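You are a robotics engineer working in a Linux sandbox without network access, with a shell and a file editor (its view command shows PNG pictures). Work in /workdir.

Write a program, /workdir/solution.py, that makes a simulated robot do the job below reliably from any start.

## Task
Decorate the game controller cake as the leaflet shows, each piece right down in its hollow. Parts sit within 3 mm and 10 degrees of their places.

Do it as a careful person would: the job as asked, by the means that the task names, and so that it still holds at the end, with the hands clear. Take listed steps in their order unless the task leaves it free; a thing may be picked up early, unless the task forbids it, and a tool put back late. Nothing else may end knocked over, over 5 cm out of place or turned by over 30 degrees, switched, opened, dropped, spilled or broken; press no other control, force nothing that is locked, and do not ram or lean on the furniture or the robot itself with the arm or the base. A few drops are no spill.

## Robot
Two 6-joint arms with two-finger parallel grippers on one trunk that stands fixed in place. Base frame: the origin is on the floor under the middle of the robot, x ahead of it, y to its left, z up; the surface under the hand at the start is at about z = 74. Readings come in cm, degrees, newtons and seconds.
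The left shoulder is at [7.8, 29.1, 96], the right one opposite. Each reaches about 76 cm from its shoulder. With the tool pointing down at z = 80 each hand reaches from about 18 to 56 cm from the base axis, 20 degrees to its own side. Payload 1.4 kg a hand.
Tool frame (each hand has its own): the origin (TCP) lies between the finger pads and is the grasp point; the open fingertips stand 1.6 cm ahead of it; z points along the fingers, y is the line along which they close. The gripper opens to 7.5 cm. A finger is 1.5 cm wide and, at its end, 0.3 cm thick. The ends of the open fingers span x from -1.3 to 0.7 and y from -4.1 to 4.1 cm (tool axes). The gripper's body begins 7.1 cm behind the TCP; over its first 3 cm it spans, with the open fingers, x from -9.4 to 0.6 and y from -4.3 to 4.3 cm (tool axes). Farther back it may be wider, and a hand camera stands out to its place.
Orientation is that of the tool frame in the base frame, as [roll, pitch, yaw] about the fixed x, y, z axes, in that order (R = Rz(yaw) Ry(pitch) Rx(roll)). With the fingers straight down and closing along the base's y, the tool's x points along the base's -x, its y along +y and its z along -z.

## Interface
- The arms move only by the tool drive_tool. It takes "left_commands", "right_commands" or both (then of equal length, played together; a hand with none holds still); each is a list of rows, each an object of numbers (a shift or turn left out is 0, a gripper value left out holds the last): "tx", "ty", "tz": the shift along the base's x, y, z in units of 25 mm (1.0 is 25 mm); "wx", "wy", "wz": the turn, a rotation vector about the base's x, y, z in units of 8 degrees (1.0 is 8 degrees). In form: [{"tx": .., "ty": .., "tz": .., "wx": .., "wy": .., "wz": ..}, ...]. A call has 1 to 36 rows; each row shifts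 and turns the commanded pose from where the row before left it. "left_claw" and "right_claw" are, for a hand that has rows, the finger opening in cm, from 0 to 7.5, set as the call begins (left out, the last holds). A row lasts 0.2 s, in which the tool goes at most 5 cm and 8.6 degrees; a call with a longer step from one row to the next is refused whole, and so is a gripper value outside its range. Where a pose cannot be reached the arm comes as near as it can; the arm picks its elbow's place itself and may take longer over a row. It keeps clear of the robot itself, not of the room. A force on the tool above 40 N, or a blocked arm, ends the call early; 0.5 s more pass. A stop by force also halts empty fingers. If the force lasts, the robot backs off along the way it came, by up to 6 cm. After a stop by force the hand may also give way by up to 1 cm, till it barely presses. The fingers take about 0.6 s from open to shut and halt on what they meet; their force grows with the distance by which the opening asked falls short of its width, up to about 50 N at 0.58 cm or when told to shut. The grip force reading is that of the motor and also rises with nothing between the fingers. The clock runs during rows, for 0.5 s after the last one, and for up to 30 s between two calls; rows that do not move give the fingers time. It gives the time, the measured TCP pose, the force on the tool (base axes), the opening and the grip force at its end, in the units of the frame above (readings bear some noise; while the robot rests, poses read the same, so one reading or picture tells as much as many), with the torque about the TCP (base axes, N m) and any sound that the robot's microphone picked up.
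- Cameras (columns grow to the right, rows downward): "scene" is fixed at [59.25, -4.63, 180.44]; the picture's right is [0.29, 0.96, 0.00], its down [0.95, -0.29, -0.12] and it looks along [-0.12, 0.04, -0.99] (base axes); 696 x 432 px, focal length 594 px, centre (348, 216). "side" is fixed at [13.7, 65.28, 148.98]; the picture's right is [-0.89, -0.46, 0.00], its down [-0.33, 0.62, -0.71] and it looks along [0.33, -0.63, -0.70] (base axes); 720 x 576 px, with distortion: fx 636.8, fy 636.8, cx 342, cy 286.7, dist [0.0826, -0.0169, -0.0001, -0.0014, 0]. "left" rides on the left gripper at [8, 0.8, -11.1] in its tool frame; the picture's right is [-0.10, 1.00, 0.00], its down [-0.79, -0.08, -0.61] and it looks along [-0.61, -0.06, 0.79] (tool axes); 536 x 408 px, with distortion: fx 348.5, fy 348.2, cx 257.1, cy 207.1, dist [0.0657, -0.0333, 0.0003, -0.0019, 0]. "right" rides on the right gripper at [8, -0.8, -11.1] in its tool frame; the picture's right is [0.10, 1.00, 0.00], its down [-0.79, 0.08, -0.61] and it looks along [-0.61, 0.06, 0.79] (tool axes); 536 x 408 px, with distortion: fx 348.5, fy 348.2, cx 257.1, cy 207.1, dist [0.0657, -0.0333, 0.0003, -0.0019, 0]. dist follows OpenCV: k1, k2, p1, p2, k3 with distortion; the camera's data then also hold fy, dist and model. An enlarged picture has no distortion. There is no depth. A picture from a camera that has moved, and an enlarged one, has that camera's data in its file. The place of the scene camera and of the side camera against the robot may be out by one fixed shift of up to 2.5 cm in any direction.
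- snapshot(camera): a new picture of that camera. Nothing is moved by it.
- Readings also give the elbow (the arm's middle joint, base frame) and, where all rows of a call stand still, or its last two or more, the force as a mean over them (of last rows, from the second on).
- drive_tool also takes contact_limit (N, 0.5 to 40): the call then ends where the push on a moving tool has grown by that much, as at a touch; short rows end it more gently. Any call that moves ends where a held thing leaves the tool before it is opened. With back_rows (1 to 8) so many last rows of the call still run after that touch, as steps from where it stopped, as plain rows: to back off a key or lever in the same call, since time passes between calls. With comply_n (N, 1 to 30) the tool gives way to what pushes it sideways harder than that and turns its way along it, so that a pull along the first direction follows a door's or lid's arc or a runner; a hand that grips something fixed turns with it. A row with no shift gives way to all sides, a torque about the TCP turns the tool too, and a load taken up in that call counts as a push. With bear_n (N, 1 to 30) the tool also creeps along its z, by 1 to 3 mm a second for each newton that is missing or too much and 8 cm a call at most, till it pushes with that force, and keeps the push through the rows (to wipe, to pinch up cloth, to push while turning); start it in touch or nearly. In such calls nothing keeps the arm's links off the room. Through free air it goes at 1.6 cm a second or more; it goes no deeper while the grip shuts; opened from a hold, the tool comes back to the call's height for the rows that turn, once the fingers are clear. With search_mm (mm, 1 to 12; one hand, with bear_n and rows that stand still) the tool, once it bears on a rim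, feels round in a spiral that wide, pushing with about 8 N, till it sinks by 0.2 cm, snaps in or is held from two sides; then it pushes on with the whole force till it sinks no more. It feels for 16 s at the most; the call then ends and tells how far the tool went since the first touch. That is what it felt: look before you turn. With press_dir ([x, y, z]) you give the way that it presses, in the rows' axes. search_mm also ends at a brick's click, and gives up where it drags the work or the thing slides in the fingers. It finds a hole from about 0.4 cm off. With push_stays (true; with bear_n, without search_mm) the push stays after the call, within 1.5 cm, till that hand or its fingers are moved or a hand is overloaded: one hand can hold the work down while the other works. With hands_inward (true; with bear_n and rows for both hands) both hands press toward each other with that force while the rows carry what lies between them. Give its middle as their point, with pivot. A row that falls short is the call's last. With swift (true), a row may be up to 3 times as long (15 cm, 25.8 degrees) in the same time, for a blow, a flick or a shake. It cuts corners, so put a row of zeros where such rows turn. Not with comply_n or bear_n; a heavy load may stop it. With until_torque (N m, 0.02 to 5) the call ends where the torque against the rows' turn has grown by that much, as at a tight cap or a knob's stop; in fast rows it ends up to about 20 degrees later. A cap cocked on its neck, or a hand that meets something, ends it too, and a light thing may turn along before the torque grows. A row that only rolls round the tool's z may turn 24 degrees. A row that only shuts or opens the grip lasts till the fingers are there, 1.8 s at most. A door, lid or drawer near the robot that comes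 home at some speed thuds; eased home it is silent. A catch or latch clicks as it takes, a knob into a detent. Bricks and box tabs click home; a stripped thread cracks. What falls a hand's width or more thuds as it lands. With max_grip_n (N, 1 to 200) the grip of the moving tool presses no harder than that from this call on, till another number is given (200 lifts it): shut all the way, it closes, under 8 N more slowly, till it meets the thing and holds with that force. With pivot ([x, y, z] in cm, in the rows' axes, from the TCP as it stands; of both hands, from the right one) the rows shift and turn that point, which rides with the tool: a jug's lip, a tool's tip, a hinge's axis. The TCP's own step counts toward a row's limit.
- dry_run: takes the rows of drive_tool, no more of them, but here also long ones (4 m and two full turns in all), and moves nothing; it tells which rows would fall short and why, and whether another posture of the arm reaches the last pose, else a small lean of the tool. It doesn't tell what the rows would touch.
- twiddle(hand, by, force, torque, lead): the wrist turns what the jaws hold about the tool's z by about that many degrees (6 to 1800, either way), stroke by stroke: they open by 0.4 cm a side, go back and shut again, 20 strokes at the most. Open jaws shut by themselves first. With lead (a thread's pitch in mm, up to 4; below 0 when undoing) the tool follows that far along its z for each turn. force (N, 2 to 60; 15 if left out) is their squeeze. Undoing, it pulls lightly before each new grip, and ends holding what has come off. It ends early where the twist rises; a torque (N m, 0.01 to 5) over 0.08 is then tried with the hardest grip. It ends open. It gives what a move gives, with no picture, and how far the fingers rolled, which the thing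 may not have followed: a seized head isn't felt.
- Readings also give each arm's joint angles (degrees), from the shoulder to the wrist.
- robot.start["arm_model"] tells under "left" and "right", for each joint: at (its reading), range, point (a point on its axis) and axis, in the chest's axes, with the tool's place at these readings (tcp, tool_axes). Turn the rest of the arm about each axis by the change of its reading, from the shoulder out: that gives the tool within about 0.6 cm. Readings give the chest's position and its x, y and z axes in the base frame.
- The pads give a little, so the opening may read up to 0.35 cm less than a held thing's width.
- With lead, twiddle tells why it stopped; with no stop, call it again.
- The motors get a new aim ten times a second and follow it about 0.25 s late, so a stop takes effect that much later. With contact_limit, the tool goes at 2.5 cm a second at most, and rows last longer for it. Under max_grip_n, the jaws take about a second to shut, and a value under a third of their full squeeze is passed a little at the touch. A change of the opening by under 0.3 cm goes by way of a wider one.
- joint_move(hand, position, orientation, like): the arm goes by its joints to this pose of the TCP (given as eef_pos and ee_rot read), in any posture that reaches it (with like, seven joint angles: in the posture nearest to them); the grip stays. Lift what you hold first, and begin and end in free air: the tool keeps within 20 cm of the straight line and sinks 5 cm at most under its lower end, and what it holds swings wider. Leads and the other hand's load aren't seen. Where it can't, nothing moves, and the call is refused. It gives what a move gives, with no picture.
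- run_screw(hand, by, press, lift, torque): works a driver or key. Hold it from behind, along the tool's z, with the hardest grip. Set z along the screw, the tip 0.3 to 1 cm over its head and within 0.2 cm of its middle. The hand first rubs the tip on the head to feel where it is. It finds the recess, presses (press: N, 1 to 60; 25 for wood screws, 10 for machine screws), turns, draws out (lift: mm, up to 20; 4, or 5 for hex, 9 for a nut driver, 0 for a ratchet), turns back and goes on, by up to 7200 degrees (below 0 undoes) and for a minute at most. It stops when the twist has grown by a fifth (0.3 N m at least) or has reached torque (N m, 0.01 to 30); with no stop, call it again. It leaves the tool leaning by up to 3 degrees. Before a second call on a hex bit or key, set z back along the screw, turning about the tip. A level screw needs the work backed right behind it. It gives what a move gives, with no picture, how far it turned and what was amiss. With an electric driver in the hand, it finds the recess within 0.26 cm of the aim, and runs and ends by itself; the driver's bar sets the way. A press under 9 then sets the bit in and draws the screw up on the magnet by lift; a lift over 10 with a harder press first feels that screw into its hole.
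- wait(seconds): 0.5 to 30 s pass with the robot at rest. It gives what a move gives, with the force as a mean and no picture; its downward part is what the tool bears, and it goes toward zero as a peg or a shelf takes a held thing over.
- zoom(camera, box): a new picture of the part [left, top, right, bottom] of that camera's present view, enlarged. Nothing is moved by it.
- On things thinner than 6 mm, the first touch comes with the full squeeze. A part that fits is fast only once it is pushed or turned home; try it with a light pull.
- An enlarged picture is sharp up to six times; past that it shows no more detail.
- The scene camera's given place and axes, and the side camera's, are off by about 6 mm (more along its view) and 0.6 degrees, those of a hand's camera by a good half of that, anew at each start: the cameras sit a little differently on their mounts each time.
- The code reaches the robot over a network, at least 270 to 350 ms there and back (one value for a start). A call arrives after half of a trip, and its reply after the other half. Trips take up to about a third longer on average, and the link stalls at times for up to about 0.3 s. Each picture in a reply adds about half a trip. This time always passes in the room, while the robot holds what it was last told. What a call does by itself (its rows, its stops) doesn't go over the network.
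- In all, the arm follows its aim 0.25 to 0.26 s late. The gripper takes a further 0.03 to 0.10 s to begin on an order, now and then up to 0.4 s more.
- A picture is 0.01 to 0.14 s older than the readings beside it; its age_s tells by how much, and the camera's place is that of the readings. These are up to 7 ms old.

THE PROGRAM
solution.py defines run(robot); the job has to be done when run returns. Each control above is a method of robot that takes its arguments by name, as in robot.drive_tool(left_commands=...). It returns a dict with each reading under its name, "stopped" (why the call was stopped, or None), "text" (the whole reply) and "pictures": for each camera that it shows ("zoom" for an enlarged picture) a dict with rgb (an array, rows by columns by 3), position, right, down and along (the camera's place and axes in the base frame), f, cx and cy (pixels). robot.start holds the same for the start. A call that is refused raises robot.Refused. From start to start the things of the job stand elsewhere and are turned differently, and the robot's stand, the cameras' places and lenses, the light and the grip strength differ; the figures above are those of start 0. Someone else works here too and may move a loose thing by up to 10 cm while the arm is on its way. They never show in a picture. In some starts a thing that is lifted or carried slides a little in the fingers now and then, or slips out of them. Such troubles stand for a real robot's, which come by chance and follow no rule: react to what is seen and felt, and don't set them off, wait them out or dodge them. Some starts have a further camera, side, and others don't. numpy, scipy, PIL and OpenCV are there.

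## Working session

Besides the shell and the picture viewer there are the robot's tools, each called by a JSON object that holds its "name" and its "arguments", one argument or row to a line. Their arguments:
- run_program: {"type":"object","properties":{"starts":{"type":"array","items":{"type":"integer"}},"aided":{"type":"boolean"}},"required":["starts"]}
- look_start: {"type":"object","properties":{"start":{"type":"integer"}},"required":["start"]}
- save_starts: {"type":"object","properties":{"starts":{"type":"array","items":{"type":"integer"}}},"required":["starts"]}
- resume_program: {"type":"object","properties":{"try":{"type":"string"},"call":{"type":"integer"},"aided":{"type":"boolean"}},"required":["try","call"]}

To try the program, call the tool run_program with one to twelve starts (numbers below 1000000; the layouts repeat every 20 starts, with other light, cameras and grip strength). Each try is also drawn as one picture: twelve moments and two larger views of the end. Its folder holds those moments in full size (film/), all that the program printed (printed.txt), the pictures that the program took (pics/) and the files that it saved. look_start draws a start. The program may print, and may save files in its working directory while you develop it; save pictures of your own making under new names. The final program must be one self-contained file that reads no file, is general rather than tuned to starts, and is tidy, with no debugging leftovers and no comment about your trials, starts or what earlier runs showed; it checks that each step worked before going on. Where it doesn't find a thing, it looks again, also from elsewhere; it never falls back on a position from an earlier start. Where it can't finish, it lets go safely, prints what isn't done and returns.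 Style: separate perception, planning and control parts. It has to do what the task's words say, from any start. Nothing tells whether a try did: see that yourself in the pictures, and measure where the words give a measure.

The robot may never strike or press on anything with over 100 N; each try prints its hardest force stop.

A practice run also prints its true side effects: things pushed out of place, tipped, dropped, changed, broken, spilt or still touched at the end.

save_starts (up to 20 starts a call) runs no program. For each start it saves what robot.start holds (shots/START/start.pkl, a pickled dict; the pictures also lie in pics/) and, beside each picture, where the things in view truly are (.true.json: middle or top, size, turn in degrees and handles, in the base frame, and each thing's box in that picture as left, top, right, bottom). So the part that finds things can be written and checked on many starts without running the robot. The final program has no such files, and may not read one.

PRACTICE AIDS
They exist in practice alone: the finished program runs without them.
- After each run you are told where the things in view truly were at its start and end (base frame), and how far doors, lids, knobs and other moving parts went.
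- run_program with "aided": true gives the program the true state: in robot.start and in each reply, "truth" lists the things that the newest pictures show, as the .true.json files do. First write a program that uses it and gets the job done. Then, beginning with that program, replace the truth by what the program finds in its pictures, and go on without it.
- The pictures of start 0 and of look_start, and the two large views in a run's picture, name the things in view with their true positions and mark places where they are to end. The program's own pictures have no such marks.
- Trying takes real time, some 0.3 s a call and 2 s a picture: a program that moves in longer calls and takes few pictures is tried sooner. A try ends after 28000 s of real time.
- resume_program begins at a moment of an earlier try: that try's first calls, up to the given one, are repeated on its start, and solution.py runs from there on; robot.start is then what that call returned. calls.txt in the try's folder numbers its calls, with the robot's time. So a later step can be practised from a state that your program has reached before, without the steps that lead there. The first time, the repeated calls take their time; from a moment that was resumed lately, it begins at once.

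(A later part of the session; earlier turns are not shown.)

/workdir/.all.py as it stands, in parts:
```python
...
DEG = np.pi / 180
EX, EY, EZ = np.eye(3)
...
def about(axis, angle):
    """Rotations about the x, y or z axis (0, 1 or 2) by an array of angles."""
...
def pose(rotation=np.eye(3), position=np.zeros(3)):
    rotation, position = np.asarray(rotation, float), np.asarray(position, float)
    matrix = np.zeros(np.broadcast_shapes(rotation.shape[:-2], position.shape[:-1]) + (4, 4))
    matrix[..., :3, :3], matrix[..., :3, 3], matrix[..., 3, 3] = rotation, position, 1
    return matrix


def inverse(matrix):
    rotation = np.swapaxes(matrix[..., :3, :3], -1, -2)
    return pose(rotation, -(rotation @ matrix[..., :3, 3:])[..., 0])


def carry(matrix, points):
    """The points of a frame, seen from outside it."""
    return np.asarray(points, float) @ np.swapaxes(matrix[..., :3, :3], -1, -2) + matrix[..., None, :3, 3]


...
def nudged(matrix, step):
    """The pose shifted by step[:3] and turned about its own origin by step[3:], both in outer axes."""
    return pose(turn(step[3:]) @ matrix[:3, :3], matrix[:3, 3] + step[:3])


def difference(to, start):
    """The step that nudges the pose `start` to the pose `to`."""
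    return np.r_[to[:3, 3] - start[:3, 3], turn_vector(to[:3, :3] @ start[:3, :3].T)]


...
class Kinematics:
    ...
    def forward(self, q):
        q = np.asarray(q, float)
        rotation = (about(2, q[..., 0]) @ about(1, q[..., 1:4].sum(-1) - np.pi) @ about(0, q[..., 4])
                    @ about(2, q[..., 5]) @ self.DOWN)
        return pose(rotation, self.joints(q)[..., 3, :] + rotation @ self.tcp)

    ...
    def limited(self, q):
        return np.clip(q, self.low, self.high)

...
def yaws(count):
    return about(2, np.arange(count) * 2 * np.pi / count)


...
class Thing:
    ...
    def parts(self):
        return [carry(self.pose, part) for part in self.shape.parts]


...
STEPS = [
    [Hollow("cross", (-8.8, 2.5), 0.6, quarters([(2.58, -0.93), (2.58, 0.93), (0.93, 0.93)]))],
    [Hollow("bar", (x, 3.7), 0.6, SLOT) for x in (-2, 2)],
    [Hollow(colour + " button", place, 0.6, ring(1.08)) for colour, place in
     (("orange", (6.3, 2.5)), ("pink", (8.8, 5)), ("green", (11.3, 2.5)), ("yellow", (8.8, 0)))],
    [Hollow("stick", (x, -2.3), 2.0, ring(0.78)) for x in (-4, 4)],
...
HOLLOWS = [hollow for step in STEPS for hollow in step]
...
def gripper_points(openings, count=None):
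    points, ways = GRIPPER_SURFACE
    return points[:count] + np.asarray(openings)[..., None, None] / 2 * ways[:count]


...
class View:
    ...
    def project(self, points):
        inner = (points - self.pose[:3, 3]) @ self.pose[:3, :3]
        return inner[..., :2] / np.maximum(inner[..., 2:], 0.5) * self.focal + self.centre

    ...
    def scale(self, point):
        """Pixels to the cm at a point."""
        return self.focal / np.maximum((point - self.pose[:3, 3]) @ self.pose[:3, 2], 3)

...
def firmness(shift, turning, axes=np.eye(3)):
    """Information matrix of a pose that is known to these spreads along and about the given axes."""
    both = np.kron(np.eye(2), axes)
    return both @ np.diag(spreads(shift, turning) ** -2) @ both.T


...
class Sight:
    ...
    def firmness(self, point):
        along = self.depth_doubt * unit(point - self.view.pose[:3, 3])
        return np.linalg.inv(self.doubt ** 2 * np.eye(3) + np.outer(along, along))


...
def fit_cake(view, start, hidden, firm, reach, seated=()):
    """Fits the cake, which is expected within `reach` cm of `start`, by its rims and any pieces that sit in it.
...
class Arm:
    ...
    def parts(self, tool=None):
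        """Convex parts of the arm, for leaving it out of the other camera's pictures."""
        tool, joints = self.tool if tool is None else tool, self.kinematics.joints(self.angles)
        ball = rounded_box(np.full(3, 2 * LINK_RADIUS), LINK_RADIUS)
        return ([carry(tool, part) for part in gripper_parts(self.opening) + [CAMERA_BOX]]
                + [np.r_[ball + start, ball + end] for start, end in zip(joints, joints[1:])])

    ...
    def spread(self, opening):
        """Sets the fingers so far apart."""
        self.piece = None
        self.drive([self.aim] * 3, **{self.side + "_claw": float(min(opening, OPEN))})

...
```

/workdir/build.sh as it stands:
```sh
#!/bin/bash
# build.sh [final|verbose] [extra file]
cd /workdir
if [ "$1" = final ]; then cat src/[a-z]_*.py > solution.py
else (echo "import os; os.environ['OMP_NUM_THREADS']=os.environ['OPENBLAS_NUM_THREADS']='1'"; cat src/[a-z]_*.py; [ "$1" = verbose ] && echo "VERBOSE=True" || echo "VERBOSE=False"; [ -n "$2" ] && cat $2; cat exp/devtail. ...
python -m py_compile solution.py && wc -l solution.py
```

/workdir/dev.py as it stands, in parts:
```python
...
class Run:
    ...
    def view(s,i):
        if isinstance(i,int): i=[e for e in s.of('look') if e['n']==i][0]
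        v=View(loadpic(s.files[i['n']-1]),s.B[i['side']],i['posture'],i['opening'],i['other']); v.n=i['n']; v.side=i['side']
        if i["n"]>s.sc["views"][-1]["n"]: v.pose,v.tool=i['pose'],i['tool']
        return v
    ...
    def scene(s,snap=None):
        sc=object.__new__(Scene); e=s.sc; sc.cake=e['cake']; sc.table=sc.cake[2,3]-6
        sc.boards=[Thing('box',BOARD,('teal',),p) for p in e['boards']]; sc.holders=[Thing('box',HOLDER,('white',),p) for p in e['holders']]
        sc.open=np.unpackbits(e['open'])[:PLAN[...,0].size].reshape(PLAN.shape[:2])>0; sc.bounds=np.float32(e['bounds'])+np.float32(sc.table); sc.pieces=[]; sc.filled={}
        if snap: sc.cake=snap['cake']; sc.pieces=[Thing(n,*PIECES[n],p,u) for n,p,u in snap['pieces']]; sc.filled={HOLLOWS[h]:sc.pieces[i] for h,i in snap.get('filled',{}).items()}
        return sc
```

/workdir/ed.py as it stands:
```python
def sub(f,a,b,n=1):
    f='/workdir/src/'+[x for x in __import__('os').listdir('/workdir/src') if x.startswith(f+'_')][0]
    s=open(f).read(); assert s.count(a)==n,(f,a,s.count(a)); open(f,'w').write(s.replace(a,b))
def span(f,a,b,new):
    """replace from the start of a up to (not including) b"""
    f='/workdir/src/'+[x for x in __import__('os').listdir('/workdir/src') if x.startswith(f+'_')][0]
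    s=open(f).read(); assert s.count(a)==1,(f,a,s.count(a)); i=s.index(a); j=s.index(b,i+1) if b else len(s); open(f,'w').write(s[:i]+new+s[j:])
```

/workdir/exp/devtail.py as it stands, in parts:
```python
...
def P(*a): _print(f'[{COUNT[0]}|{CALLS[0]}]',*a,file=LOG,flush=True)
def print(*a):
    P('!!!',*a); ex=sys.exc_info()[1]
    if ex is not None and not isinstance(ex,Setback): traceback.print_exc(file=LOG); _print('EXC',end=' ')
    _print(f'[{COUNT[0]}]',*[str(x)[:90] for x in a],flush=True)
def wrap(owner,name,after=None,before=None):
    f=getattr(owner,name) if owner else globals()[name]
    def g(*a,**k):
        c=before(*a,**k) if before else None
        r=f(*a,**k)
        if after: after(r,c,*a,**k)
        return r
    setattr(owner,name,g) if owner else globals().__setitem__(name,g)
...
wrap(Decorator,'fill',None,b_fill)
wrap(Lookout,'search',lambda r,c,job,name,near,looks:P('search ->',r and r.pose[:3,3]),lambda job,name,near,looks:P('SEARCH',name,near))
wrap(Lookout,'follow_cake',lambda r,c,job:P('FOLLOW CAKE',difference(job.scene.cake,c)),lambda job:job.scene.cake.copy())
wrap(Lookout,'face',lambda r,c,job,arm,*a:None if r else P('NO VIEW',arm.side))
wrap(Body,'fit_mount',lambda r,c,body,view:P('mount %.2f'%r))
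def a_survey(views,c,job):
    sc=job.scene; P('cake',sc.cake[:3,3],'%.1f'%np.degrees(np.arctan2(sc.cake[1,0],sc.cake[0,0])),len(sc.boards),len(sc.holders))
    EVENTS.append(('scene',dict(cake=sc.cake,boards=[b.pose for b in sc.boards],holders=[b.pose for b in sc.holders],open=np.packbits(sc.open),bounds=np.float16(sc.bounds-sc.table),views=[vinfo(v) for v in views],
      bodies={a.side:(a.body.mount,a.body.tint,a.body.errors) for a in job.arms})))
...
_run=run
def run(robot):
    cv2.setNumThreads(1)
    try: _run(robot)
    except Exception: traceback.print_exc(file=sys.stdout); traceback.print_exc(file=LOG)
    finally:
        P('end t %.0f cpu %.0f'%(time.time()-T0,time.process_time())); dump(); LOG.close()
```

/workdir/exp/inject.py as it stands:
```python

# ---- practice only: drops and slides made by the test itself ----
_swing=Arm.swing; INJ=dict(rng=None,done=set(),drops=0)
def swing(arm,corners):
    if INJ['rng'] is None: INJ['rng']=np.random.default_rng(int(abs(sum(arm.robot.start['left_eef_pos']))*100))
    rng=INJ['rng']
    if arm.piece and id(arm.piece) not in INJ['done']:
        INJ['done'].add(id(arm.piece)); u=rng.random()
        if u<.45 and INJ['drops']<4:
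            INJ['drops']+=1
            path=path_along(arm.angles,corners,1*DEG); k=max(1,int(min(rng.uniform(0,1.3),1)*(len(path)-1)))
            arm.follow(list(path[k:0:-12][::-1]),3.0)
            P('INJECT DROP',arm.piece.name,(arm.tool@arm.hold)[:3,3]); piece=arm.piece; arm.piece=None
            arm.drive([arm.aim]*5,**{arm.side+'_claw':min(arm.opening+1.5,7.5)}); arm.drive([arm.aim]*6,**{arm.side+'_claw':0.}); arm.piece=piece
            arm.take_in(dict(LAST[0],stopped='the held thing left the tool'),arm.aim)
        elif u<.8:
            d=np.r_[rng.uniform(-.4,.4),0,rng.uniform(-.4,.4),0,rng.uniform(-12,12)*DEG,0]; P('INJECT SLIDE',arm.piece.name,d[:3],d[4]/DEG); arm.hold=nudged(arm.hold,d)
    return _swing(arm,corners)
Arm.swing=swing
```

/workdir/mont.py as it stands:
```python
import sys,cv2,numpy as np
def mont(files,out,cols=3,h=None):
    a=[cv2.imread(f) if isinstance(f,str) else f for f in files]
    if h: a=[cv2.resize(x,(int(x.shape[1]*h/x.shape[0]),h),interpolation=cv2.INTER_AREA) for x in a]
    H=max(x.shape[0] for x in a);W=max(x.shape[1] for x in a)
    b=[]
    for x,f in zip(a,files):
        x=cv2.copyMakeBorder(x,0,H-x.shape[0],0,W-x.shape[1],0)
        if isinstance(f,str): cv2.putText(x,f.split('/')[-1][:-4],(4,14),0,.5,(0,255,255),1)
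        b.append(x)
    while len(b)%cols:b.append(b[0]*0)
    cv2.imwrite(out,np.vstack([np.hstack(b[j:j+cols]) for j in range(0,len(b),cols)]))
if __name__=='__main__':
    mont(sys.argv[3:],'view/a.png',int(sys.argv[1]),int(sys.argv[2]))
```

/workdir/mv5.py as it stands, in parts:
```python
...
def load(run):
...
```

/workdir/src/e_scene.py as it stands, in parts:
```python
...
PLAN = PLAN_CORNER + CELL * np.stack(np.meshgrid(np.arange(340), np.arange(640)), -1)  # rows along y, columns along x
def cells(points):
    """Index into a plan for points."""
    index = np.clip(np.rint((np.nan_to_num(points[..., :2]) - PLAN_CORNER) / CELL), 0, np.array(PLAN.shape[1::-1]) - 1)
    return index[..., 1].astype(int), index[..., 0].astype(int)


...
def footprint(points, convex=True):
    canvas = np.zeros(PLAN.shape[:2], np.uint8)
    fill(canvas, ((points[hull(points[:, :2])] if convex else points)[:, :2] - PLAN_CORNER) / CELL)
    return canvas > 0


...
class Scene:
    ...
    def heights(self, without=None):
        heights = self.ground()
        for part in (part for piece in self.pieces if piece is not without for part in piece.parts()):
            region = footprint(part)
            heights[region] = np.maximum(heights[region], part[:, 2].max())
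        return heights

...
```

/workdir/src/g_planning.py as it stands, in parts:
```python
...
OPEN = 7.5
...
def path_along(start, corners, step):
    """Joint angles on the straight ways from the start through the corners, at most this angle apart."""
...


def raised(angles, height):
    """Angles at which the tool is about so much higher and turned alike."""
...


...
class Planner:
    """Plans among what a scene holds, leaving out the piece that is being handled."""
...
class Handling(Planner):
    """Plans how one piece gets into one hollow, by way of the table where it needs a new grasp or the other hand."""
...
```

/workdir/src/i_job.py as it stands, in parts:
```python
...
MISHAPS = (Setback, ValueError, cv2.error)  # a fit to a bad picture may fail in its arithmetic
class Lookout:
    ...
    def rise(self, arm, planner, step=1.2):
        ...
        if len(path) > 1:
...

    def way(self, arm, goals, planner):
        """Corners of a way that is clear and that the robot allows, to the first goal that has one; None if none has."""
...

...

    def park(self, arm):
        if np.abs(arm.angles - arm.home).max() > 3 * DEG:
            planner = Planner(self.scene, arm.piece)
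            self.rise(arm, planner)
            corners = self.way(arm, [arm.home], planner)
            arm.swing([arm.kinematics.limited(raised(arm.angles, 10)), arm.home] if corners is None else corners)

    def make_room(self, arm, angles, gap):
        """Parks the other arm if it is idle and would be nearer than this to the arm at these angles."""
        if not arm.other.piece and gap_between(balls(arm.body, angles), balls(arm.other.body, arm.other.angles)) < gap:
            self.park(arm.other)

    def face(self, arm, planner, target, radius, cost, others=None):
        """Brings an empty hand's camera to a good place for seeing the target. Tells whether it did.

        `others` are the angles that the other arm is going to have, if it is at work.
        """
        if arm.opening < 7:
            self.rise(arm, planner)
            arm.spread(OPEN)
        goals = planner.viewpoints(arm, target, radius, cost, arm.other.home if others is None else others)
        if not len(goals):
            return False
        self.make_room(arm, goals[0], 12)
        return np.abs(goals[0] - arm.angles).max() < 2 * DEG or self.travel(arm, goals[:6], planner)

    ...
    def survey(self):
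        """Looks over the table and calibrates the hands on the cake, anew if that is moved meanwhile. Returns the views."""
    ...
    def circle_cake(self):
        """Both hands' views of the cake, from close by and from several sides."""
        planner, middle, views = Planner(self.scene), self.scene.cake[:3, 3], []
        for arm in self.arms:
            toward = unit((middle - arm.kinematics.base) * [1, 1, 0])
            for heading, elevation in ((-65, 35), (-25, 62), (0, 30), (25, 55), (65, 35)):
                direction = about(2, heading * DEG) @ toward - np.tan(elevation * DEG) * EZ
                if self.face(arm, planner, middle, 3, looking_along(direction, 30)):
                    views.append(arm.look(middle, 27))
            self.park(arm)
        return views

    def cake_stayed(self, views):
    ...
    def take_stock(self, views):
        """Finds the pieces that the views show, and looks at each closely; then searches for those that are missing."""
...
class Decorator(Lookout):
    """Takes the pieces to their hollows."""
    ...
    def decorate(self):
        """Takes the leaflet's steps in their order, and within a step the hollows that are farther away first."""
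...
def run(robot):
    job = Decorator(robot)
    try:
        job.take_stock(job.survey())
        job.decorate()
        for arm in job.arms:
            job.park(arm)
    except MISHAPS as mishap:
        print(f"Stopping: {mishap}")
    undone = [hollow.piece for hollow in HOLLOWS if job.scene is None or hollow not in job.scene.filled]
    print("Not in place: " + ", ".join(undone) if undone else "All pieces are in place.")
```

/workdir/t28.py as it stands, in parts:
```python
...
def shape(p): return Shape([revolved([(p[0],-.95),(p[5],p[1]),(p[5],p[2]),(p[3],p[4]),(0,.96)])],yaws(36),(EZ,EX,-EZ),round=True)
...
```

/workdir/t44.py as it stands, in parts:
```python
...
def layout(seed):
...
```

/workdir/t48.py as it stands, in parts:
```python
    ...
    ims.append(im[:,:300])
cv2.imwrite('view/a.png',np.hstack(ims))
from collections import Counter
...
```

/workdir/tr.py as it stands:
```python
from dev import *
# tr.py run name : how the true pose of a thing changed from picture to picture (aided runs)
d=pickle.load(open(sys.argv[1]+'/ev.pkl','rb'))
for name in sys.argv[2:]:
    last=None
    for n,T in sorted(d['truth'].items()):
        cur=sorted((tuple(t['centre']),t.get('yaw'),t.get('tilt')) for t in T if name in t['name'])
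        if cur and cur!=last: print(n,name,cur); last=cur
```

```bash
cd /workdir; cat > e_tmp.py <<'E'
from ed import *
span('i','def run(robot):','    undone =','''def run(robot):
    job = Decorator(robot)
    for _ in range(3):
        try:
            if job.scene is None or not job.scene.pieces:
                job.take_stock(job.survey())
            job.decorate()
            for arm in job.arms:
                job.park(arm)
            break
        except MISHAPS as mishap:
            print(f"Interrupted: {mishap}")
''')
span('i','    def park(self, arm):','    def make_room','''    def park(self, arm):
        if self.scene is None:
            arm.swing([arm.home])
        elif np.abs(arm.angles - arm.home).max() > 3 * DEG:
            planner = Planner(self.scene, arm.piece)
            self.rise(arm, planner)
            corners = self.way(arm, [arm.home], planner)
            arm.swing([arm.kinematics.limited(raised(arm.angles, 10)), arm.home] if corners is None else corners)

''')
sub('i','''            arm.spread(OPEN)
            arm.swing([arm.home])
        for stances in 2''','''            self.park(arm)
            arm.spread(OPEN)
        for stances in 2''')
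E
python e_tmp.py; rm e_tmp.py
python - <<'E'
import re
p='/workdir/exp/devtail.py'; s=open(p).read()
s=s.replace("lambda r,c,job,name,near,looks:P('search ->',r and r.pose[:3,3]),lambda job,name,near,looks:P('SEARCH',name,near))","lambda r,c,job,name,*a:P('search ->',r and r.pose[:3,3]),lambda job,name,near,*a:P('SEARCH',name,near))")
s=s.replace("open=np.packbits(sc.open),","open=np.packbits(sc.open),field=np.packbits(sc.field),")
s=s.replace("wrap(Lookout,'face'","""def a_again(r,c,view,before):
    after,_=fit_cake(view,before.place,view.covered,firmness(0.5,1*DEG),1.2); pts=[(*h.place,0) for h in HOLLOWS]
    P('stayed' if r else 'CAKE MOVED','%.2f/%d -> %.2f/%d'%(before.support,before.seen,after.support,after.seen),'%.2f'%(np.linalg.norm(view.project(carry(before.place,pts))-view.project(carry(after.place,pts)),axis=1).max()/view.scale(before.place[:3,3])))
wrap(None,'shows_cake_again',a_again)
def a_look_again(r,c,job):
    sc=job.scene; P('look again',[b.pose[:2,3] for b in c],'->',[b.pose[:2,3] for b in sc.boards+sc.holders])
wrap(Lookout,'look_again',a_look_again,lambda job:job.scene.boards+job.scene.holders)
wrap(Lookout,'face'""")
s=s.replace("P('FOLLOW CAKE',difference(job.scene.cake,c))","P('FOLLOW CAKE' if difference(job.scene.cake,c).any() and np.abs(difference(job.scene.cake,c)).max()>1e-6 else 'cake in place',difference(job.scene.cake,c))")
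open(p,'w').write(s)
p='/workdir/dev.py'; s=open(p).read()
s=s.replace("sc.pieces=[]; sc.filled={}","sc.pieces=[]; sc.filled={}; sc.field=np.unpackbits(e.get('field',e['open']))[:PLAN[...,0].size].reshape(PLAN.shape[:2])>0")
open(p,'w').write(s)
E
cat > exp/inject2.py <<'E'

# ---- practice only: the belief about the cake or a board is displaced, as if the thing had been moved ----
_fill=Decorator.fill; INJ2=dict(n=0)
def fill_(job,h):
    if 'rng' not in INJ2:
        INJ2['rng']=r=np.random.default_rng(int(abs(sum(job.arms[0].robot.start['right_eef_pos']))*100)); INJ2['when']=r.permutation(8)[:3]
    r,sc=INJ2['rng'],job.scene
    if INJ2['n'] in INJ2['when']:
        k=list(INJ2['when']).index(INJ2['n']); a=r.uniform(0,7); d=np.r_[r.uniform(1.5,7)*np.array([np.cos(a),np.sin(a)]),0,0,0,r.uniform(-6,6)*DEG]
        if k<2:
            M=nudged(sc.cake,d)@inverse(sc.cake); sc.cake=M@sc.cake
            for p in sc.filled.values(): p.pose=M@p.pose
        else:
            b=min(sc.boards,key=lambda b:b.pose[1,3]*(1 if 'button' in h.piece else -1)); M=nudged(b.pose,d)@inverse(b.pose); fp=footprint(b.parts()[0])
            for p in sc.pieces+sc.holders+[b]:
                if fp[cells(p.pose[:3,3])]: p.pose=M@p.pose
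        P('INJECT MOVE','cake' if k<2 else 'board',d[:2],d[5]/DEG)
    INJ2['n']+=1
    return _fill(job,h)
Decorator.fill=fill_
E
cat exp/inject.py exp/inject2.py > /tmp/inj.py; sed -i "s/u<.45 and INJ\['drops'\]<4/u<.3 and INJ['drops']<2/; s/elif u<.8:/elif u>.85:/" /tmp/inj.py; ./build.sh dev /tmp/inj.py
```

```text
2474 solution.py
```

{"name": "run_program", "arguments": {
  "starts": [68,60,62,63,64],
  "aided": true
}}

```text
start 68: the program ran to its end; ended at 1491 s after 753 calls; force stops 0; side effects: none; picture: runs/027_start68/film.png
truly, at the start (base frame, cm): controller cake middle [51.7, 7.0, 77.0], turned -91.0 degrees; pink sugar button middle [38.1, -20.9, 75.0], turned 111.0 degrees; green sugar button middle [36.6, -5.9, 75.0], turned 109.0 degrees; yellow sugar button middle [59.7, -29.8, 75.9], turned -172.0 degrees; orange sugar button middle [62.5, -20.2, 75.0], turned -3.0 degrees; sugar cross middle [47.2, 46.3, 74.9], turned 31.0 degrees; sugar bar middle [36.9, 5.6, 74.9], turned 32.0 degrees; chocolate thumb stick middle [36.6, 26.3, 76.4], turned -146.0 degrees; sugar bar middle [59.6, 37.2, 75.9], turned -105.0 degrees; chocolate thumb stick middle [52.3, 37.0, 77.4], turned -37.0 degrees; red sugar button middle [46.5, -25.5, 75.9], turned 90.0 degrees; button board middle [51.5, -21.5, 74.5], turned -90.0 degrees; stick board middle [51.5, 34.5, 75.4], turned -90.0 degrees
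truly, at the end (base frame, cm): controller cake middle [51.7, 7.0, 77.0], turned -91.0 degrees; pink sugar button middle [56.5, -1.8, 80.3], turned 120.0 degrees; green sugar button middle [54.0, -4.4, 80.3], turned 112.0 degrees; yellow sugar button middle [51.6, -1.8, 80.4], turned -168.0 degrees; orange sugar button middle [54.2, 0.7, 80.3], turned 17.0 degrees; sugar cross middle [54.2, 15.8, 80.3], turned -90.0 degrees; sugar bar middle [55.4, 9.1, 80.3], turned 89.0 degrees; chocolate thumb stick middle [49.4, 11.0, 80.4], turned -144.0 degrees; sugar bar middle [55.4, 4.9, 80.3], turned -90.0 degrees; chocolate thumb stick middle [49.3, 3.0, 80.4], turned -60.0 degrees; red sugar button middle [46.5, -25.5, 75.9], turned 90.0 degrees; stick board middle [51.5, 34.5, 75.4], turned -90.0 degrees; button board middle [51.5, -21.5, 74.5], turned -90.0 degrees
[70] bar: the cake's hollows don't show where they were
[85] bar: the bar is no longer where it was
[102] bar: the bar slipped out of the fingers
[119] bar: the bar slipped out of the fingers
[144] pink button: the cake's hollows don't show where they were
[197] stick: the stick is no longer where it was
[214] All pieces are in place.

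start 60: the program ran to its end; ended at 1396 s after 707 calls; force stops 0; side effects: none; picture: runs/027_start60/film.png
truly, at the start (base frame, cm): controller cake middle [52.2, 2.0, 77.0], turned -88.0 degrees; pink sugar button middle [48.4, -15.7, 75.0], turned -161.0 degrees; green sugar button middle [63.9, -20.9, 75.0], turned -156.0 degrees; yellow sugar button middle [58.1, -36.9, 75.0], turned 139.0 degrees; orange sugar button middle [37.9, -26.6, 75.0], turned 19.0 degrees; sugar cross middle [44.3, 38.8, 75.9], turned -108.0 degrees; sugar bar middle [38.4, 26.1, 74.9], turned 84.0 degrees; chocolate thumb stick middle [50.8, 26.9, 77.4], turned -21.0 degrees; sugar bar middle [36.5, 30.6, 74.9], turned -129.0 degrees; chocolate thumb stick middle [36.3, 15.3, 76.4], turned 73.0 degrees; red sugar button middle [46.5, -30.5, 75.9], turned 90.0 degrees; stick board middle [52.4, 30.8, 75.4], turned -90.0 degrees; button board middle [51.5, -26.5, 74.5], turned -90.0 degrees
truly, at the end (base frame, cm): controller cake middle [52.2, 2.0, 77.0], turned -88.0 degrees; pink sugar button middle [57.4, -6.7, 80.3], turned -14.0 degrees; green sugar button middle [55.0, -9.1, 80.3], turned -151.0 degrees; yellow sugar button middle [52.3, -6.8, 80.4], turned -151.0 degrees; orange sugar button middle [54.8, -4.2, 80.3], turned 33.0 degrees; sugar cross middle [54.3, 10.9, 80.3], turned -178.0 degrees; sugar bar middle [56.0, 0.2, 80.3], turned -88.0 degrees; chocolate thumb stick middle [49.6, 6.0, 80.4], turned -35.0 degrees; sugar bar middle [55.7, 4.2, 80.3], turned -88.0 degrees; chocolate thumb stick middle [49.9, -2.0, 80.4], turned 60.0 degrees; red sugar button middle [46.5, -30.5, 75.9], turned 90.0 degrees; button board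 middle [51.5, -26.5, 74.5], turned -90.0 degrees; stick board middle [52.4, 30.8, 75.4], turned -90.0 degrees
[56] cross: the cross is no longer where it was
[79] bar: the cake's hollows don't show where they were
[97] pink button: the pink button slipped out of the fingers
[136] orange button: the cake's hollows don't show where they were
[175] stick: the stick is no longer where it was
[203] All pieces are in place.

start 62: the program ran to its end; ended at 1390 s after 678 calls; force stops 0; side effects: none; picture: runs/027_start62/film.png
truly, at the start (base frame, cm): controller cake middle [52.8, -2.0, 77.0], turned -88.0 degrees; pink sugar button middle [48.4, -21.5, 75.0], turned -162.0 degrees; green sugar button middle [37.9, 0.4, 75.0], turned -95.0 degrees; yellow sugar button middle [42.5, -25.8, 75.9], turned -133.0 degrees; orange sugar button middle [53.3, -44.1, 75.0], turned -149.0 degrees; sugar cross middle [42.6, 37.1, 74.9], turned 36.0 degrees; sugar bar middle [43.0, 25.9, 75.9], turned -161.0 degrees; chocolate thumb stick middle [62.5, 29.3, 76.4], turned 79.0 degrees; sugar bar middle [53.7, 18.7, 75.9], turned 111.0 degrees; chocolate thumb stick middle [62.5, 18.2, 76.4], turned 135.0 degrees; red sugar button middle [46.5, -35.5, 75.9], turned 90.0 degrees; stick board middle [51.5, 24.5, 75.4], turned -90.0 degrees; button board middle [51.5, -31.5, 74.5], turned -90.0 degrees
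truly, at the end (base frame, cm): controller cake middle [52.8, -2.0, 77.0], turned -88.0 degrees; pink sugar button middle [57.8, -10.7, 80.3], turned -95.0 degrees; green sugar button middle [55.4, -13.2, 80.3], turned -65.0 degrees; yellow sugar button middle [52.9, -10.8, 80.3], turned -8.0 degrees; orange sugar button middle [55.2, -8.2, 80.3], turned -6.0 degrees; sugar cross middle [54.9, 6.9, 80.3], turned 91.0 degrees; sugar bar middle [56.4, -3.8, 80.3], turned -89.0 degrees; chocolate thumb stick middle [50.3, 2.0, 80.4], turned 47.0 degrees; sugar bar middle [56.3, 0.2, 80.3], turned 92.0 degrees; chocolate thumb stick middle [50.5, -6.0, 80.4], turned 109.0 degrees; red sugar button middle [46.5, -35.5, 75.9], turned 90.0 degrees; button board middle [51.5, -31.5, 74.5], turned -90.0 degrees; stick board middle [51.5, 24.5, 75.4], turned -90.0 degrees
[87] pink button: the pink button slipped out of the fingers
[107] orange button: the orange button slipped out of the fingers
[115] orange button: the cake's hollows don't show where they were
[129] green button: the cake's hollows don't show where they were
[140] yellow button: the yellow button is no longer where it was
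[183] All pieces are in place.

start 63: the program ran to its end; ended at 1243 s after 629 calls; force stops 0; side effects: none; picture: runs/027_start63/film.png
truly, at the start (base frame, cm): controller cake middle [46.6, 4.4, 77.0], turned -178.0 degrees; pink sugar button middle [52.2, -11.6, 75.9], turned 118.0 degrees; green sugar button middle [38.0, -10.5, 75.0], turned -31.0 degrees; yellow sugar button middle [55.4, -26.8, 75.0], turned 63.0 degrees; orange sugar button middle [60.1, -26.4, 75.0], turned -31.0 degrees; sugar cross middle [53.4, 53.0, 74.9], turned -43.0 degrees; sugar bar middle [44.7, 49.4, 74.9], turned -8.0 degrees; chocolate thumb stick middle [36.1, 30.5, 76.4], turned 93.0 degrees; sugar bar middle [36.4, 19.6, 74.9], turned 62.0 degrees; chocolate thumb stick middle [62.3, 21.7, 76.4], turned 30.0 degrees; red sugar button middle [46.5, -20.5, 75.9], turned 90.0 degrees; button board middle [51.5, -16.5, 74.5], turned -90.0 degrees; stick board middle [51.5, 34.6, 75.4], turned -88.0 degrees
truly, at the end (base frame, cm): controller cake middle [46.6, 4.4, 77.0], turned -178.0 degrees; pink sugar button middle [37.9, -0.8, 80.3], turned -139.0 degrees; green sugar button middle [35.4, 1.6, 80.3], turned 0.0 degrees; yellow sugar button middle [37.7, 4.1, 80.4], turned 113.0 degrees; orange sugar button middle [40.3, 1.7, 80.3], turned 70.0 degrees; sugar cross middle [55.5, 2.3, 80.3], turned -88.0 degrees; sugar bar middle [44.7, 0.8, 80.3], turned -177.0 degrees; chocolate thumb stick middle [42.5, 6.7, 80.4], turned -6.0 degrees; sugar bar middle [48.7, 0.9, 80.3], turned 2.0 degrees; chocolate thumb stick middle [50.4, 7.0, 80.4], turned 11.0 degrees; red sugar button middle [46.5, -20.5, 75.9], turned 90.0 degrees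; stick board middle [51.5, 34.6, 75.4], turned -88.0 degrees; button board middle [51.5, -16.5, 74.5], turned -90.0 degrees
[75] bar: the cake's hollows don't show where they were
[86] bar: the bar slipped out of the fingers
[133] yellow button: the cake's hollows don't show where they were
[145] green button: the cake's hollows don't show where they were
[181] All pieces are in place.

start 64: the program ran to its end; ended at 1513 s after 725 calls; force stops 0; side effects: none; picture: runs/027_start64/film.png
truly, at the start (base frame, cm): controller cake middle [45.7, -9.5, 77.0], turned 172.0 degrees; pink sugar button middle [55.6, -47.2, 75.0], turned -1.0 degrees; green sugar button middle [44.7, -26.5, 75.0], turned 146.0 degrees; yellow sugar button middle [60.1, -26.1, 75.0], turned -56.0 degrees; orange sugar button middle [53.2, -25.4, 75.0], turned 87.0 degrees; sugar cross middle [45.2, 31.7, 74.9], turned -59.0 degrees; sugar bar middle [40.4, 24.8, 74.9], turned 40.0 degrees; chocolate thumb stick middle [54.3, 19.9, 77.4], turned -142.0 degrees; sugar bar middle [50.6, 26.0, 75.9], turned 180.0 degrees; chocolate thumb stick middle [58.5, 12.4, 77.4], turned -149.0 degrees; red sugar button middle [46.5, -40.5, 75.9], turned 90.0 degrees; button board middle [51.5, -36.5, 74.5], turned -90.0 degrees; folded blue t-shirt middle [49.2, 67.1, 77.1], turned -89.0 degrees; folded navy t-shirt middle [49.5, 67.5, 75.0], turned -91.0 degrees
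truly, at the end (base frame, cm): controller cake middle [48.7, -3.2, 77.0], turned 172.0 degrees; pink sugar button middle [39.4, -6.8, 80.3], turned 135.0 degrees; green sugar button middle [37.2, -4.1, 80.3], turned -154.0 degrees; yellow sugar button middle [40.0, -1.9, 80.4], turned -76.0 degrees; orange sugar button middle [42.1, -4.8, 80.3], turned 147.0 degrees; sugar cross middle [57.2, -6.9, 80.3], turned -8.0 degrees; sugar bar middle [46.2, -6.5, 80.3], turned -8.0 degrees; chocolate thumb stick middle [45.1, -0.2, 80.4], turned -165.0 degrees; sugar bar middle [50.3, -7.1, 80.3], turned 174.0 degrees; chocolate thumb stick middle [53.1, -1.4, 80.4], turned -147.0 degrees; red sugar button middle [46.5, -40.5, 75.9], turned 90.0 degrees; button board middle [51.5, -36.5, 74.5], turned -90.0 degrees; stick board middle [51.5, 19.5, 75.4], turned -90.0 degrees
[83] bar: the cake's hollows don't show where they were
[100] yellow button: there is no way to grasp the yellow button
[105] yellow button: the yellow button slipped out of the fingers
[125] yellow button: the cake's hollows don't show where they were
[149] green button: the green button slipped out of the fingers
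[180] stick: the cake's hollows don't show where they were
[197] All pieces are in place.
```

```bash
cd /workdir; grep -E "stayed|CAKE MOVED|FOLLOW|look again|INJECT MOVE|\] cake " runs/027_start*/log.txt | cut -c10-190; python tr.py runs/027_start64 "controller cake" | cut -c1-100 | awk '{k=$3$4$5} k!=p{print} {p=k}'
```

```text
start60/log.txt:[13|33] stayed 0.88/89 -> 0.89/88 0.23
start60/log.txt:[24|58] stayed 0.88/89 -> 0.88/90 0.01
start60/log.txt:[24|58] cake [53.35  1.64 79.78] -89.0 2 1
start60/log.txt:[45|102] cake in place [0. 0. 0. 0. 0. 0.]
start60/log.txt:[55|127] look again [array([ 52.26, -26.86]), array([53.98, 30.63]), array([59.18, 30.51])] -> [array([ 52.36, -26.84]), array([54.1 , 30.52]), array([59.15, 30.41])
start60/log.txt:[55|127] INJECT MOVE board [-4.84  2.5 ] -1.36855994954486
start60/log.txt:[67|159] INJECT MOVE cake [ 4.07 -0.79] 4.374467360382679
start60/log.txt:[79|203] FOLLOW CAKE [-4.04  0.84  0.    0.    0.   -0.07]
start60/log.txt:[99|271] cake in place [0. 0. 0. 0. 0. 0.]
start60/log.txt:[109|296] look again [array([ 52.36, -26.84]), array([49.25, 33.02]), array([54.3 , 32.79])] -> [array([ 52.28, -26.83]), array([54.1 , 30.57]), array([59.15, 30.47]
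start60/log.txt:[130|361] INJECT MOVE cake [-2.25 -4.55] -3.098355673112915
start60/log.txt:[136|381] FOLLOW CAKE [2.2  4.49 0.   0.   0.   0.06]
start60/log.txt:[178|514] cake in place [0. 0. 0. 0. 0. 0.]
start60/log.txt:[188|539] look again [array([ 52.28, -26.83]), array([54.1 , 30.57]), array([59.15, 30.47])] -> [array([ 52.24, -26.8 ]), array([54.11, 30.51]), array([59.15, 30.42]
start62/log.txt:[13|33] stayed 0.94/182 -> 0.93/177 0.10
start62/log.txt:[24|58] stayed 0.94/182 -> 0.93/178 0.13
start62/log.txt:[24|58] cake [52.39 -3.42 79.79] -90.0 2 1
start62/log.txt:[45|102] cake in place [0. 0. 0. 0. 0. 0.]
start62/log.txt:[55|127] look again [array([ 50.4 , -33.06]), array([51.92, 23.11]), array([57.  , 22.97])] -> [array([ 50.45, -32.98]), array([51.88, 23.09]), array([56.92, 22.97])
start62/log.txt:[84|228] INJECT MOVE board [ 4.15 -2.39] 0.5818987680449776
start62/log.txt:[104|305] INJECT MOVE cake [-1.71 -3.7 ] -3.036397737728554
start62/log.txt:[115|347] FOLLOW CAKE [1.81 3.75 0.   0.   0.   0.05]
start62/log.txt:[123|374] INJECT MOVE cake [-0.84 -5.94] -0.6880235341796386
start62/log.txt:[129|396] FOLLOW CAKE [0.77 5.92 0.   0.   0.   0.01]
start62/log.txt:[142|446] cake in place [0. 0. 0. 0. 0. 0.]
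start62/log.txt:[152|471] look again [array([ 54.6 , -35.36]), array([51.88, 23.09]), array([56.92, 22.97])] -> [array([ 50.41, -33.04]), array([51.87, 23.09]), array([56.95, 22.94]
start63/log.txt:[13|33] stayed 0.95/260 -> 0.95/264 0.06
start63/log.txt:[24|58] stayed 0.95/260 -> 0.94/261 0.04
start63/log.txt:[24|58] cake [46.24  4.54 79.97] -178.2 2 1
start63/log.txt:[46|105] cake in place [0. 0. 0. 0. 0. 0.]
start63/log.txt:[56|130] look again [array([ 51.22, -16.69]), array([51.38, 35.03]), array([56.45, 35.02])] -> [array([ 50.92, -16.62]), array([51.27, 34.98]), array([56.36, 35.02])
start63/log.txt:[69|167] INJECT MOVE cake [-0.67  1.89] 2.781700686185321
start63/log.txt:[75|185] FOLLOW CAKE [ 0.82 -1.98  0.    0.    0.   -0.05]
start63/log.txt:[83|207] INJECT MOVE board [-2.75  4.03] 0.30315845916371664
start63/log.txt:[127|347] INJECT MOVE cake [2.37 1.38] -2.3948590676416806
start63/log.txt:[133|369] FOLLOW CAKE [-1.73 -1.13  0.    0.    0.    0.04]
start63/log.txt:[145|408] FOLLOW CAKE [-0.66 -0.05  0.    0.    0.    0.  ]
start64/log.txt:[13|33] stayed 0.95/239 -> 0.96/234 0.07
start64/log.txt:[24|58] stayed 0.95/239 -> 0.96/237 0.06
start64/log.txt:[24|58] cake [ 45.78 -11.09  80.06] 168.9 2 1
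start64/log.txt:[45|103] FOLLOW CAKE [3.5  6.04 0.   0.   0.   0.  ]
start64/log.txt:[55|128] look again [array([ 50.46, -38.64]), array([53.27, 17.57]), array([58.15, 17.38])] -> [array([ 50.39, -38.54]), array([53.24, 17.61]), array([58.13, 17.36])
start64/log.txt:[77|205] INJECT MOVE cake [3.91 1.55] -1.8999100358899934
start64/log.txt:[83|226] FOLLOW CAKE [-3.85 -1.61  0.    0.    0.    0.03]
start64/log.txt:[100|277] INJECT MOVE board [2.17 5.51] 0.5064417371433869
start64/log.txt:[125|363] cake in place [0. 0. 0. 0. 0. 0.]
start64/log.txt:[151|464] cake in place [0. 0. 0. 0. 0. 0.]
start64/log.txt:[161|489] look again [array([ 52.56, -33.03]), array([53.24, 17.61]), array([58.13, 17.36])] -> [array([ 50.43, -38.62]), array([53.2 , 17.58]), array([58.12, 17.44]
start64/log.txt:[174|524] INJECT MOVE cake [-3.17 -0.6 ] 1.458711919317512
start64/log.txt:[180|547] FOLLOW CAKE [ 2.68  0.59  0.    0.    0.   -0.02]
start68/log.txt:[13|33] stayed 0.91/90 -> 0.92/91 0.10
start68/log.txt:[24|58] stayed 0.91/90 -> 0.92/91 0.07
start68/log.txt:[24|58] cake [51.09  7.17 79.83] -90.3 2 1
start68/log.txt:[45|103] cake in place [0. 0. 0. 0. 0. 0.]
start68/log.txt:[55|128] look again [array([ 51.07, -21.28]), array([50.85, 34.89]), array([55.92, 34.84])] -> [array([ 51.09, -21.24]), array([50.89, 34.87]), array([55.91, 34.84])
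start68/log.txt:[55|128] INJECT MOVE board [1.93 1.24] 4.2498146002957355
start68/log.txt:[64|156] INJECT MOVE cake [5.   4.15] -1.0940950393706803
start68/log.txt:[70|177] FOLLOW CAKE [-4.73 -4.24  0.    0.    0.    0.02]
start68/log.txt:[87|227] cake in place [0. 0. 0. 0. 0. 0.]
start68/log.txt:[97|252] look again [array([ 51.09, -21.24]), array([52.82, 36.11]), array([57.83, 36.45])] -> [array([ 51.01, -21.27]), array([50.88, 34.85]), array([55.92, 34.82])
start68/log.txt:[104|277] cake in place [0. 0. 0. 0. 0. 0.]
start68/log.txt:[114|302] look again [array([ 51.01, -21.27]), array([50.88, 34.85]), array([55.92, 34.82])] -> [array([ 51.07, -21.27]), array([50.93, 34.85]), array([55.95, 34.8 ]
start68/log.txt:[138|383] INJECT MOVE cake [3.09 0.61] 5.250529127150941
start68/log.txt:[144|403] FOLLOW CAKE [-3.35 -0.48  0.    0.    0.   -0.09]
1 controller cake [((45.7, -9.5, 77.0), 172.0, 0)]
36 controller cake [((48.7, -3.2, 77.0), 172.0, 0)]
```

```bash
cd /workdir; cat > t49.py <<'E'
from t37 import *
# least distance from the modelled hand to the true cake during the moves between looks n0..n1
run,n0,n1=sys.argv[1],int(sys.argv[2]),int(sys.argv[3]); R=Run(run); d=pickle.load(open(run+'/ev.pkl','rb'))
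print([(n,[t['centre'] for t in T if t['name']=='controller cake']) for n,T in sorted(d['truth'].items()) if n0-3<=n<=n1+1])
tr=[t for t in d['start']['truth'] if t['name']=='controller cake'][0]; cake=pose(about(2,tr['yaw']*DEG),np.array(tr['centre'])+[0,0,3])
K={s:R.B[s].kinematics for s in R.B}
for m in R.moves:
    if n0<=m['n']<=n1:
        path=path_along(m['start'],list(m['corners'])+[m['end']],.5*DEG); T=K[m['side']].forward(path)
        p=carry(inverse(cake)@T,gripper_points(7.5)); box=np.maximum(np.abs(p-[0,0,-3])-[16.5,10.5,3],0); g=np.linalg.norm(box,axis=-1).min(-1)
        dist=np.linalg.norm(T[:,:3,3]-np.array(tr['centre']),axis=1)
        print(m['n'],m['side'],m['by'],'from',T[0,:3,3],'to',T[-1,:3,3],'least gap %.1f'%g.min(),'tcp-cake %.1f'%dist.min(),'miss',np.abs(m['end']-m['corners'][-1]).max()/DEG//.1/10,'F',m['force'])
E
python t49.py runs/027_start64 31 36; python t49.py runs/026_start68 10 16; python t49.py runs/027_start68 18 20;  python t49.py runs/023_start54 0 0 | head -1; python tr.py runs/023_start54 "controller cake" | cut -c1-100 | awk '{k=$3$4$5} k!=p{print} {p=k}'
```

```text
[(28, [[45.7, -9.5, 77.0]]), (29, [[45.7, -9.5, 77.0]]), (30, [[45.7, -9.5, 77.0]]), (31, [[45.7, -9.5, 77.0]]), (32, [[45.7, -9.5, 77.0]]), (33, [[45.7, -9.5, 77.0]]), (34, [[45.7, -9.5, 77.0]]), (35, [[45.7, -9.5, 77.0]]), (36, [[48.7, -3.2, 77.0]]), (37, [[48.7, -3.2, 77.0]])]
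31 left swing from [47.51 22.1  85.58] to [51.05 21.79 84.15] least gap 17.1 tcp-cake 32.5 miss 0.4 F [1.6, 0.5, 0.3]
32 left swing from [51.05 21.79 84.15] to [51.81 15.06 85.13] least gap 11.3 tcp-cake 26.6 miss 0.2 F [-1.9, 0.2, -0.4]
33 left swing from [51.81 15.06 85.13] to [55.   14.64 83.37] least gap 10.8 tcp-cake 26.6 miss 0.6 F [-4.0, 1.0, -1.6]
34 right swing from [ 23.97 -31.56  98.05] to [ 52.5  -25.88  85.13] least gap 4.5 tcp-cake 19.5 miss 0.7 F [-2.3, -0.3, -1.1]
35 right swing from [ 52.5  -25.88  85.13] to [ 47.18 -26.06  84.37] least gap 3.4 tcp-cake 18.0 miss 0.5 F [-2.9, -0.8, -1.0]
36 right swing from [ 47.18 -26.06  84.37] to [ 44.12 -26.2   85.48] least gap 3.1 tcp-cake 18.0 miss 0.5 F [-3.8, 0.1, -1.3]
[(7, [[51.7, 7.0, 77.0]]), (8, [[51.7, 7.0, 77.0]]), (9, [[51.7, 7.0, 77.0]]), (10, [[51.7, 7.0, 77.0]]), (11, [[51.7, 7.0, 77.0]]), (12, [[51.7, 7.0, 77.0]]), (13, [[51.7, 7.0, 77.0]]), (14, [[51.7, 7.0, 77.0]]), (15, [[51.7, 7.0, 77.0]]), (16, [[50.0, 4.6, 77.0]]), (17, [[50.0, 4.6, 77.0]])]
10 right swing from [ 27.47 -10.84  99.04] to [ 23.97 -31.52  98.07] least gap 21.7 tcp-cake 37.3 miss 0.3 F [0.4, -0.3, -0.5]
10 left swing from [23.88 31.47 98.08] to [52.12 19.24 88.42] least gap 6.6 tcp-cake 16.7 miss 0.3 F [-6.4, 0.2, -2.4]
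11 left swing from [52.12 19.24 88.42] to [43.03  8.74 94.39] least gap 6.6 tcp-cake 15.9 miss 0.4 F [1.5, -1.4, 0.9]
12 left swing from [43.03  8.74 94.39] to [42.31 11.85 91.93] least gap 10.3 tcp-cake 18.2 miss 0.3 F [1.7, -0.3, 0.9]
13 left swing from [42.31 11.85 91.93] to [46.75  6.65 95.08] least gap 10.3 tcp-cake 18.0 miss 0.2 F [2.0, -1.7, 0.7]
14 left swing from [46.75  6.65 95.08] to [44.81 -4.93 91.14] least gap 9.4 tcp-cake 17.7 miss 0.5 F [-4.6, 5.3, -2.5]
15 left swing from [44.81 -4.93 91.14] to [23.89 31.6  97.94] least gap 9.4 tcp-cake 18.2 miss 0.1 F [1.6, 0.1, 0.3]
15 right swing from [ 23.96 -31.55  98.07] to [39.07 12.11 86.22] least gap 4.8 tcp-cake 15.7 miss 0.6 F [0.6, 1.8, 0.5]
16 right swing from [39.07 12.11 86.22] to [45.8  -0.6  93.52] least gap 4.8 tcp-cake 14.6 miss 1.5 F [-1.8, -2.1, -1.0]
[(15, [[51.7, 7.0, 77.0]]), (16, [[51.7, 7.0, 77.0]]), (17, [[51.7, 7.0, 77.0]]), (18, [[51.7, 7.0, 77.0]]), (19, [[51.7, 7.0, 77.0]]), (20, [[51.7, 7.0, 77.0]]), (21, [[51.7, 7.0, 77.0]])]
18 left swing from [44.92 -4.92 91.33] to [23.89 31.62 97.97] least gap 9.6 tcp-cake 18.3 miss 0.1 F [-1.2, 0.3, -1.9]
18 right swing from [ 23.98 -31.54  97.98] to [38.8  11.93 86.32] least gap 4.9 tcp-cake 15.9 miss 0.3 F [-0.5, -0.3, -0.8]
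19 right swing from [38.8  11.93 86.32] to [45.69 -0.31 93.55] least gap 4.9 tcp-cake 14.9 miss 0.6 F [-2.0, -1.6, -1.6]
20 right swing from [45.69 -0.31 93.55] to [43.53  0.22 91.5 ] least gap 8.8 tcp-cake 17.7 miss 0.3 F [1.9, 1.4, -0.1]
[(1, [[51.9, 0.8, 77.0]])]
1 controller cake [((51.9, 0.8, 77.0), -87.0, 0)]
44 controller cake [((44.5, -17.1, 77.0), -70.0, 0)]
45 controller cake [((45.2, -17.8, 77.0), -70.0, 0)]
```

```bash
cd /workdir; cp -r src data/src_r27; cat > t50.py <<'E'
from t44 import *
import dev
ims=[]
for seed,hi in((45,1),(65,2),(95,2),(189,1)):
    run,sc,arms=layout(seed)
    for hollow in [h for step in STEPS for h in sorted(step,key=lambda h:-(sc.cake@h.seat())[0,3])]:
        seat=sc.cake@hollow.seat(); piece=min((p for p in sc.pieces if p.name==hollow.piece and p not in sc.filled.values()),key=lambda p:np.linalg.norm(p.pose[:3,3]-seat[:3,3]))
        if HOLLOWS.index(hollow)==hi: break
        piece.pose=seat; sc.filled[hollow]=piece
    H=Handling(sc,arms,piece,hollow,[]); print(seed,run,piece.pose[:3].round(2).tolist())
    place=piece.pose
    for gap in(.65,.45,.3,.15):
        out=[]
        for t in(0,7,14,21,28):
            places=[nudged(place,np.r_[0,0,0,t*DEG*way+5*DEG*EZ*(i%2)]) for i,way in enumerate(yaws(10)[:,:,0])]
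            out.append(min(H.stances(a,places,H.grasps,gap).costs.min() for a in arms))
        print('  gap',gap,np.round(out,1))
    h=sc.heights(piece)-sc.table; im=cv2.applyColorMap(np.uint8(np.clip(h*36,0,255)),cv2.COLORMAP_VIRIDIS); im[footprint(piece.parts()[0])]=(0,0,255)
    i,j=cells(place[:3,3]); ims.append(cv2.resize(im[i-40:i+40,j-40:j+40],None,fx=4,fy=4,interpolation=0))
cv2.imwrite('view/a.png',np.hstack(ims))
E
python t50.py
```

```text
45 runs/024_start52 [[0.66, -0.34, 0.68, 61.82], [0.3, 0.94, 0.17, 17.48], [-0.69, 0.09, 0.72, 75.73]]
  gap 0.65 [1.1 0.6 0.6 0.9 1.2]
  gap 0.45 [1.  0.6 0.6 0.9 1.2]
  gap 0.3 [1.  0.6 0.6 0.9 1.2]
  gap 0.15 [1.  0.5 0.6 0.9 1.1]
65 runs/022_start13 [[0.0, -0.91, -0.41, 46.27], [0.0, 0.41, -0.91, 18.65], [1.0, 0.0, 0.0, 75.43]]
  gap 0.65 [0.2 0.2 0.2 0.3 0.3]
  gap 0.45 [0.2 0.2 0.2 0.3 0.3]
  gap 0.3 [0.2 0.2 0.2 0.3 0.3]
  gap 0.15 [0.2 0.2 0.2 0.2 0.3]
95 runs/023_start44 [[-0.67, 0.42, 0.61, 63.89], [0.63, -0.11, 0.77, 21.59], [0.39, 0.9, -0.19, 75.26]]
  gap 0.65 [2.3 2.  1.8 1.4 1.3]
  gap 0.45 [2.4 2.1 1.9 1.4 1.3]
  gap 0.3 [2.5 2.2 1.7 1.5 1.4]
  gap 0.15 [2.7 2.2 1.6 1.5 1.4]
189 runs/023_start42 [[0.0, -0.4, -0.91, 36.75], [0.0, 0.91, -0.4, 19.06], [1.0, 0.0, 0.0, 75.13]]
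  gap 0.65 [0.1 0.1 0.1 0.2 0.2]
  gap 0.45 [0.1 0.1 0.1 0.2 0.2]
  gap 0.3 [0.1 0.1 0.1 0.2 0.2]
  gap 0.15 [0.1 0.1 0.1 0.2 0.2]
```

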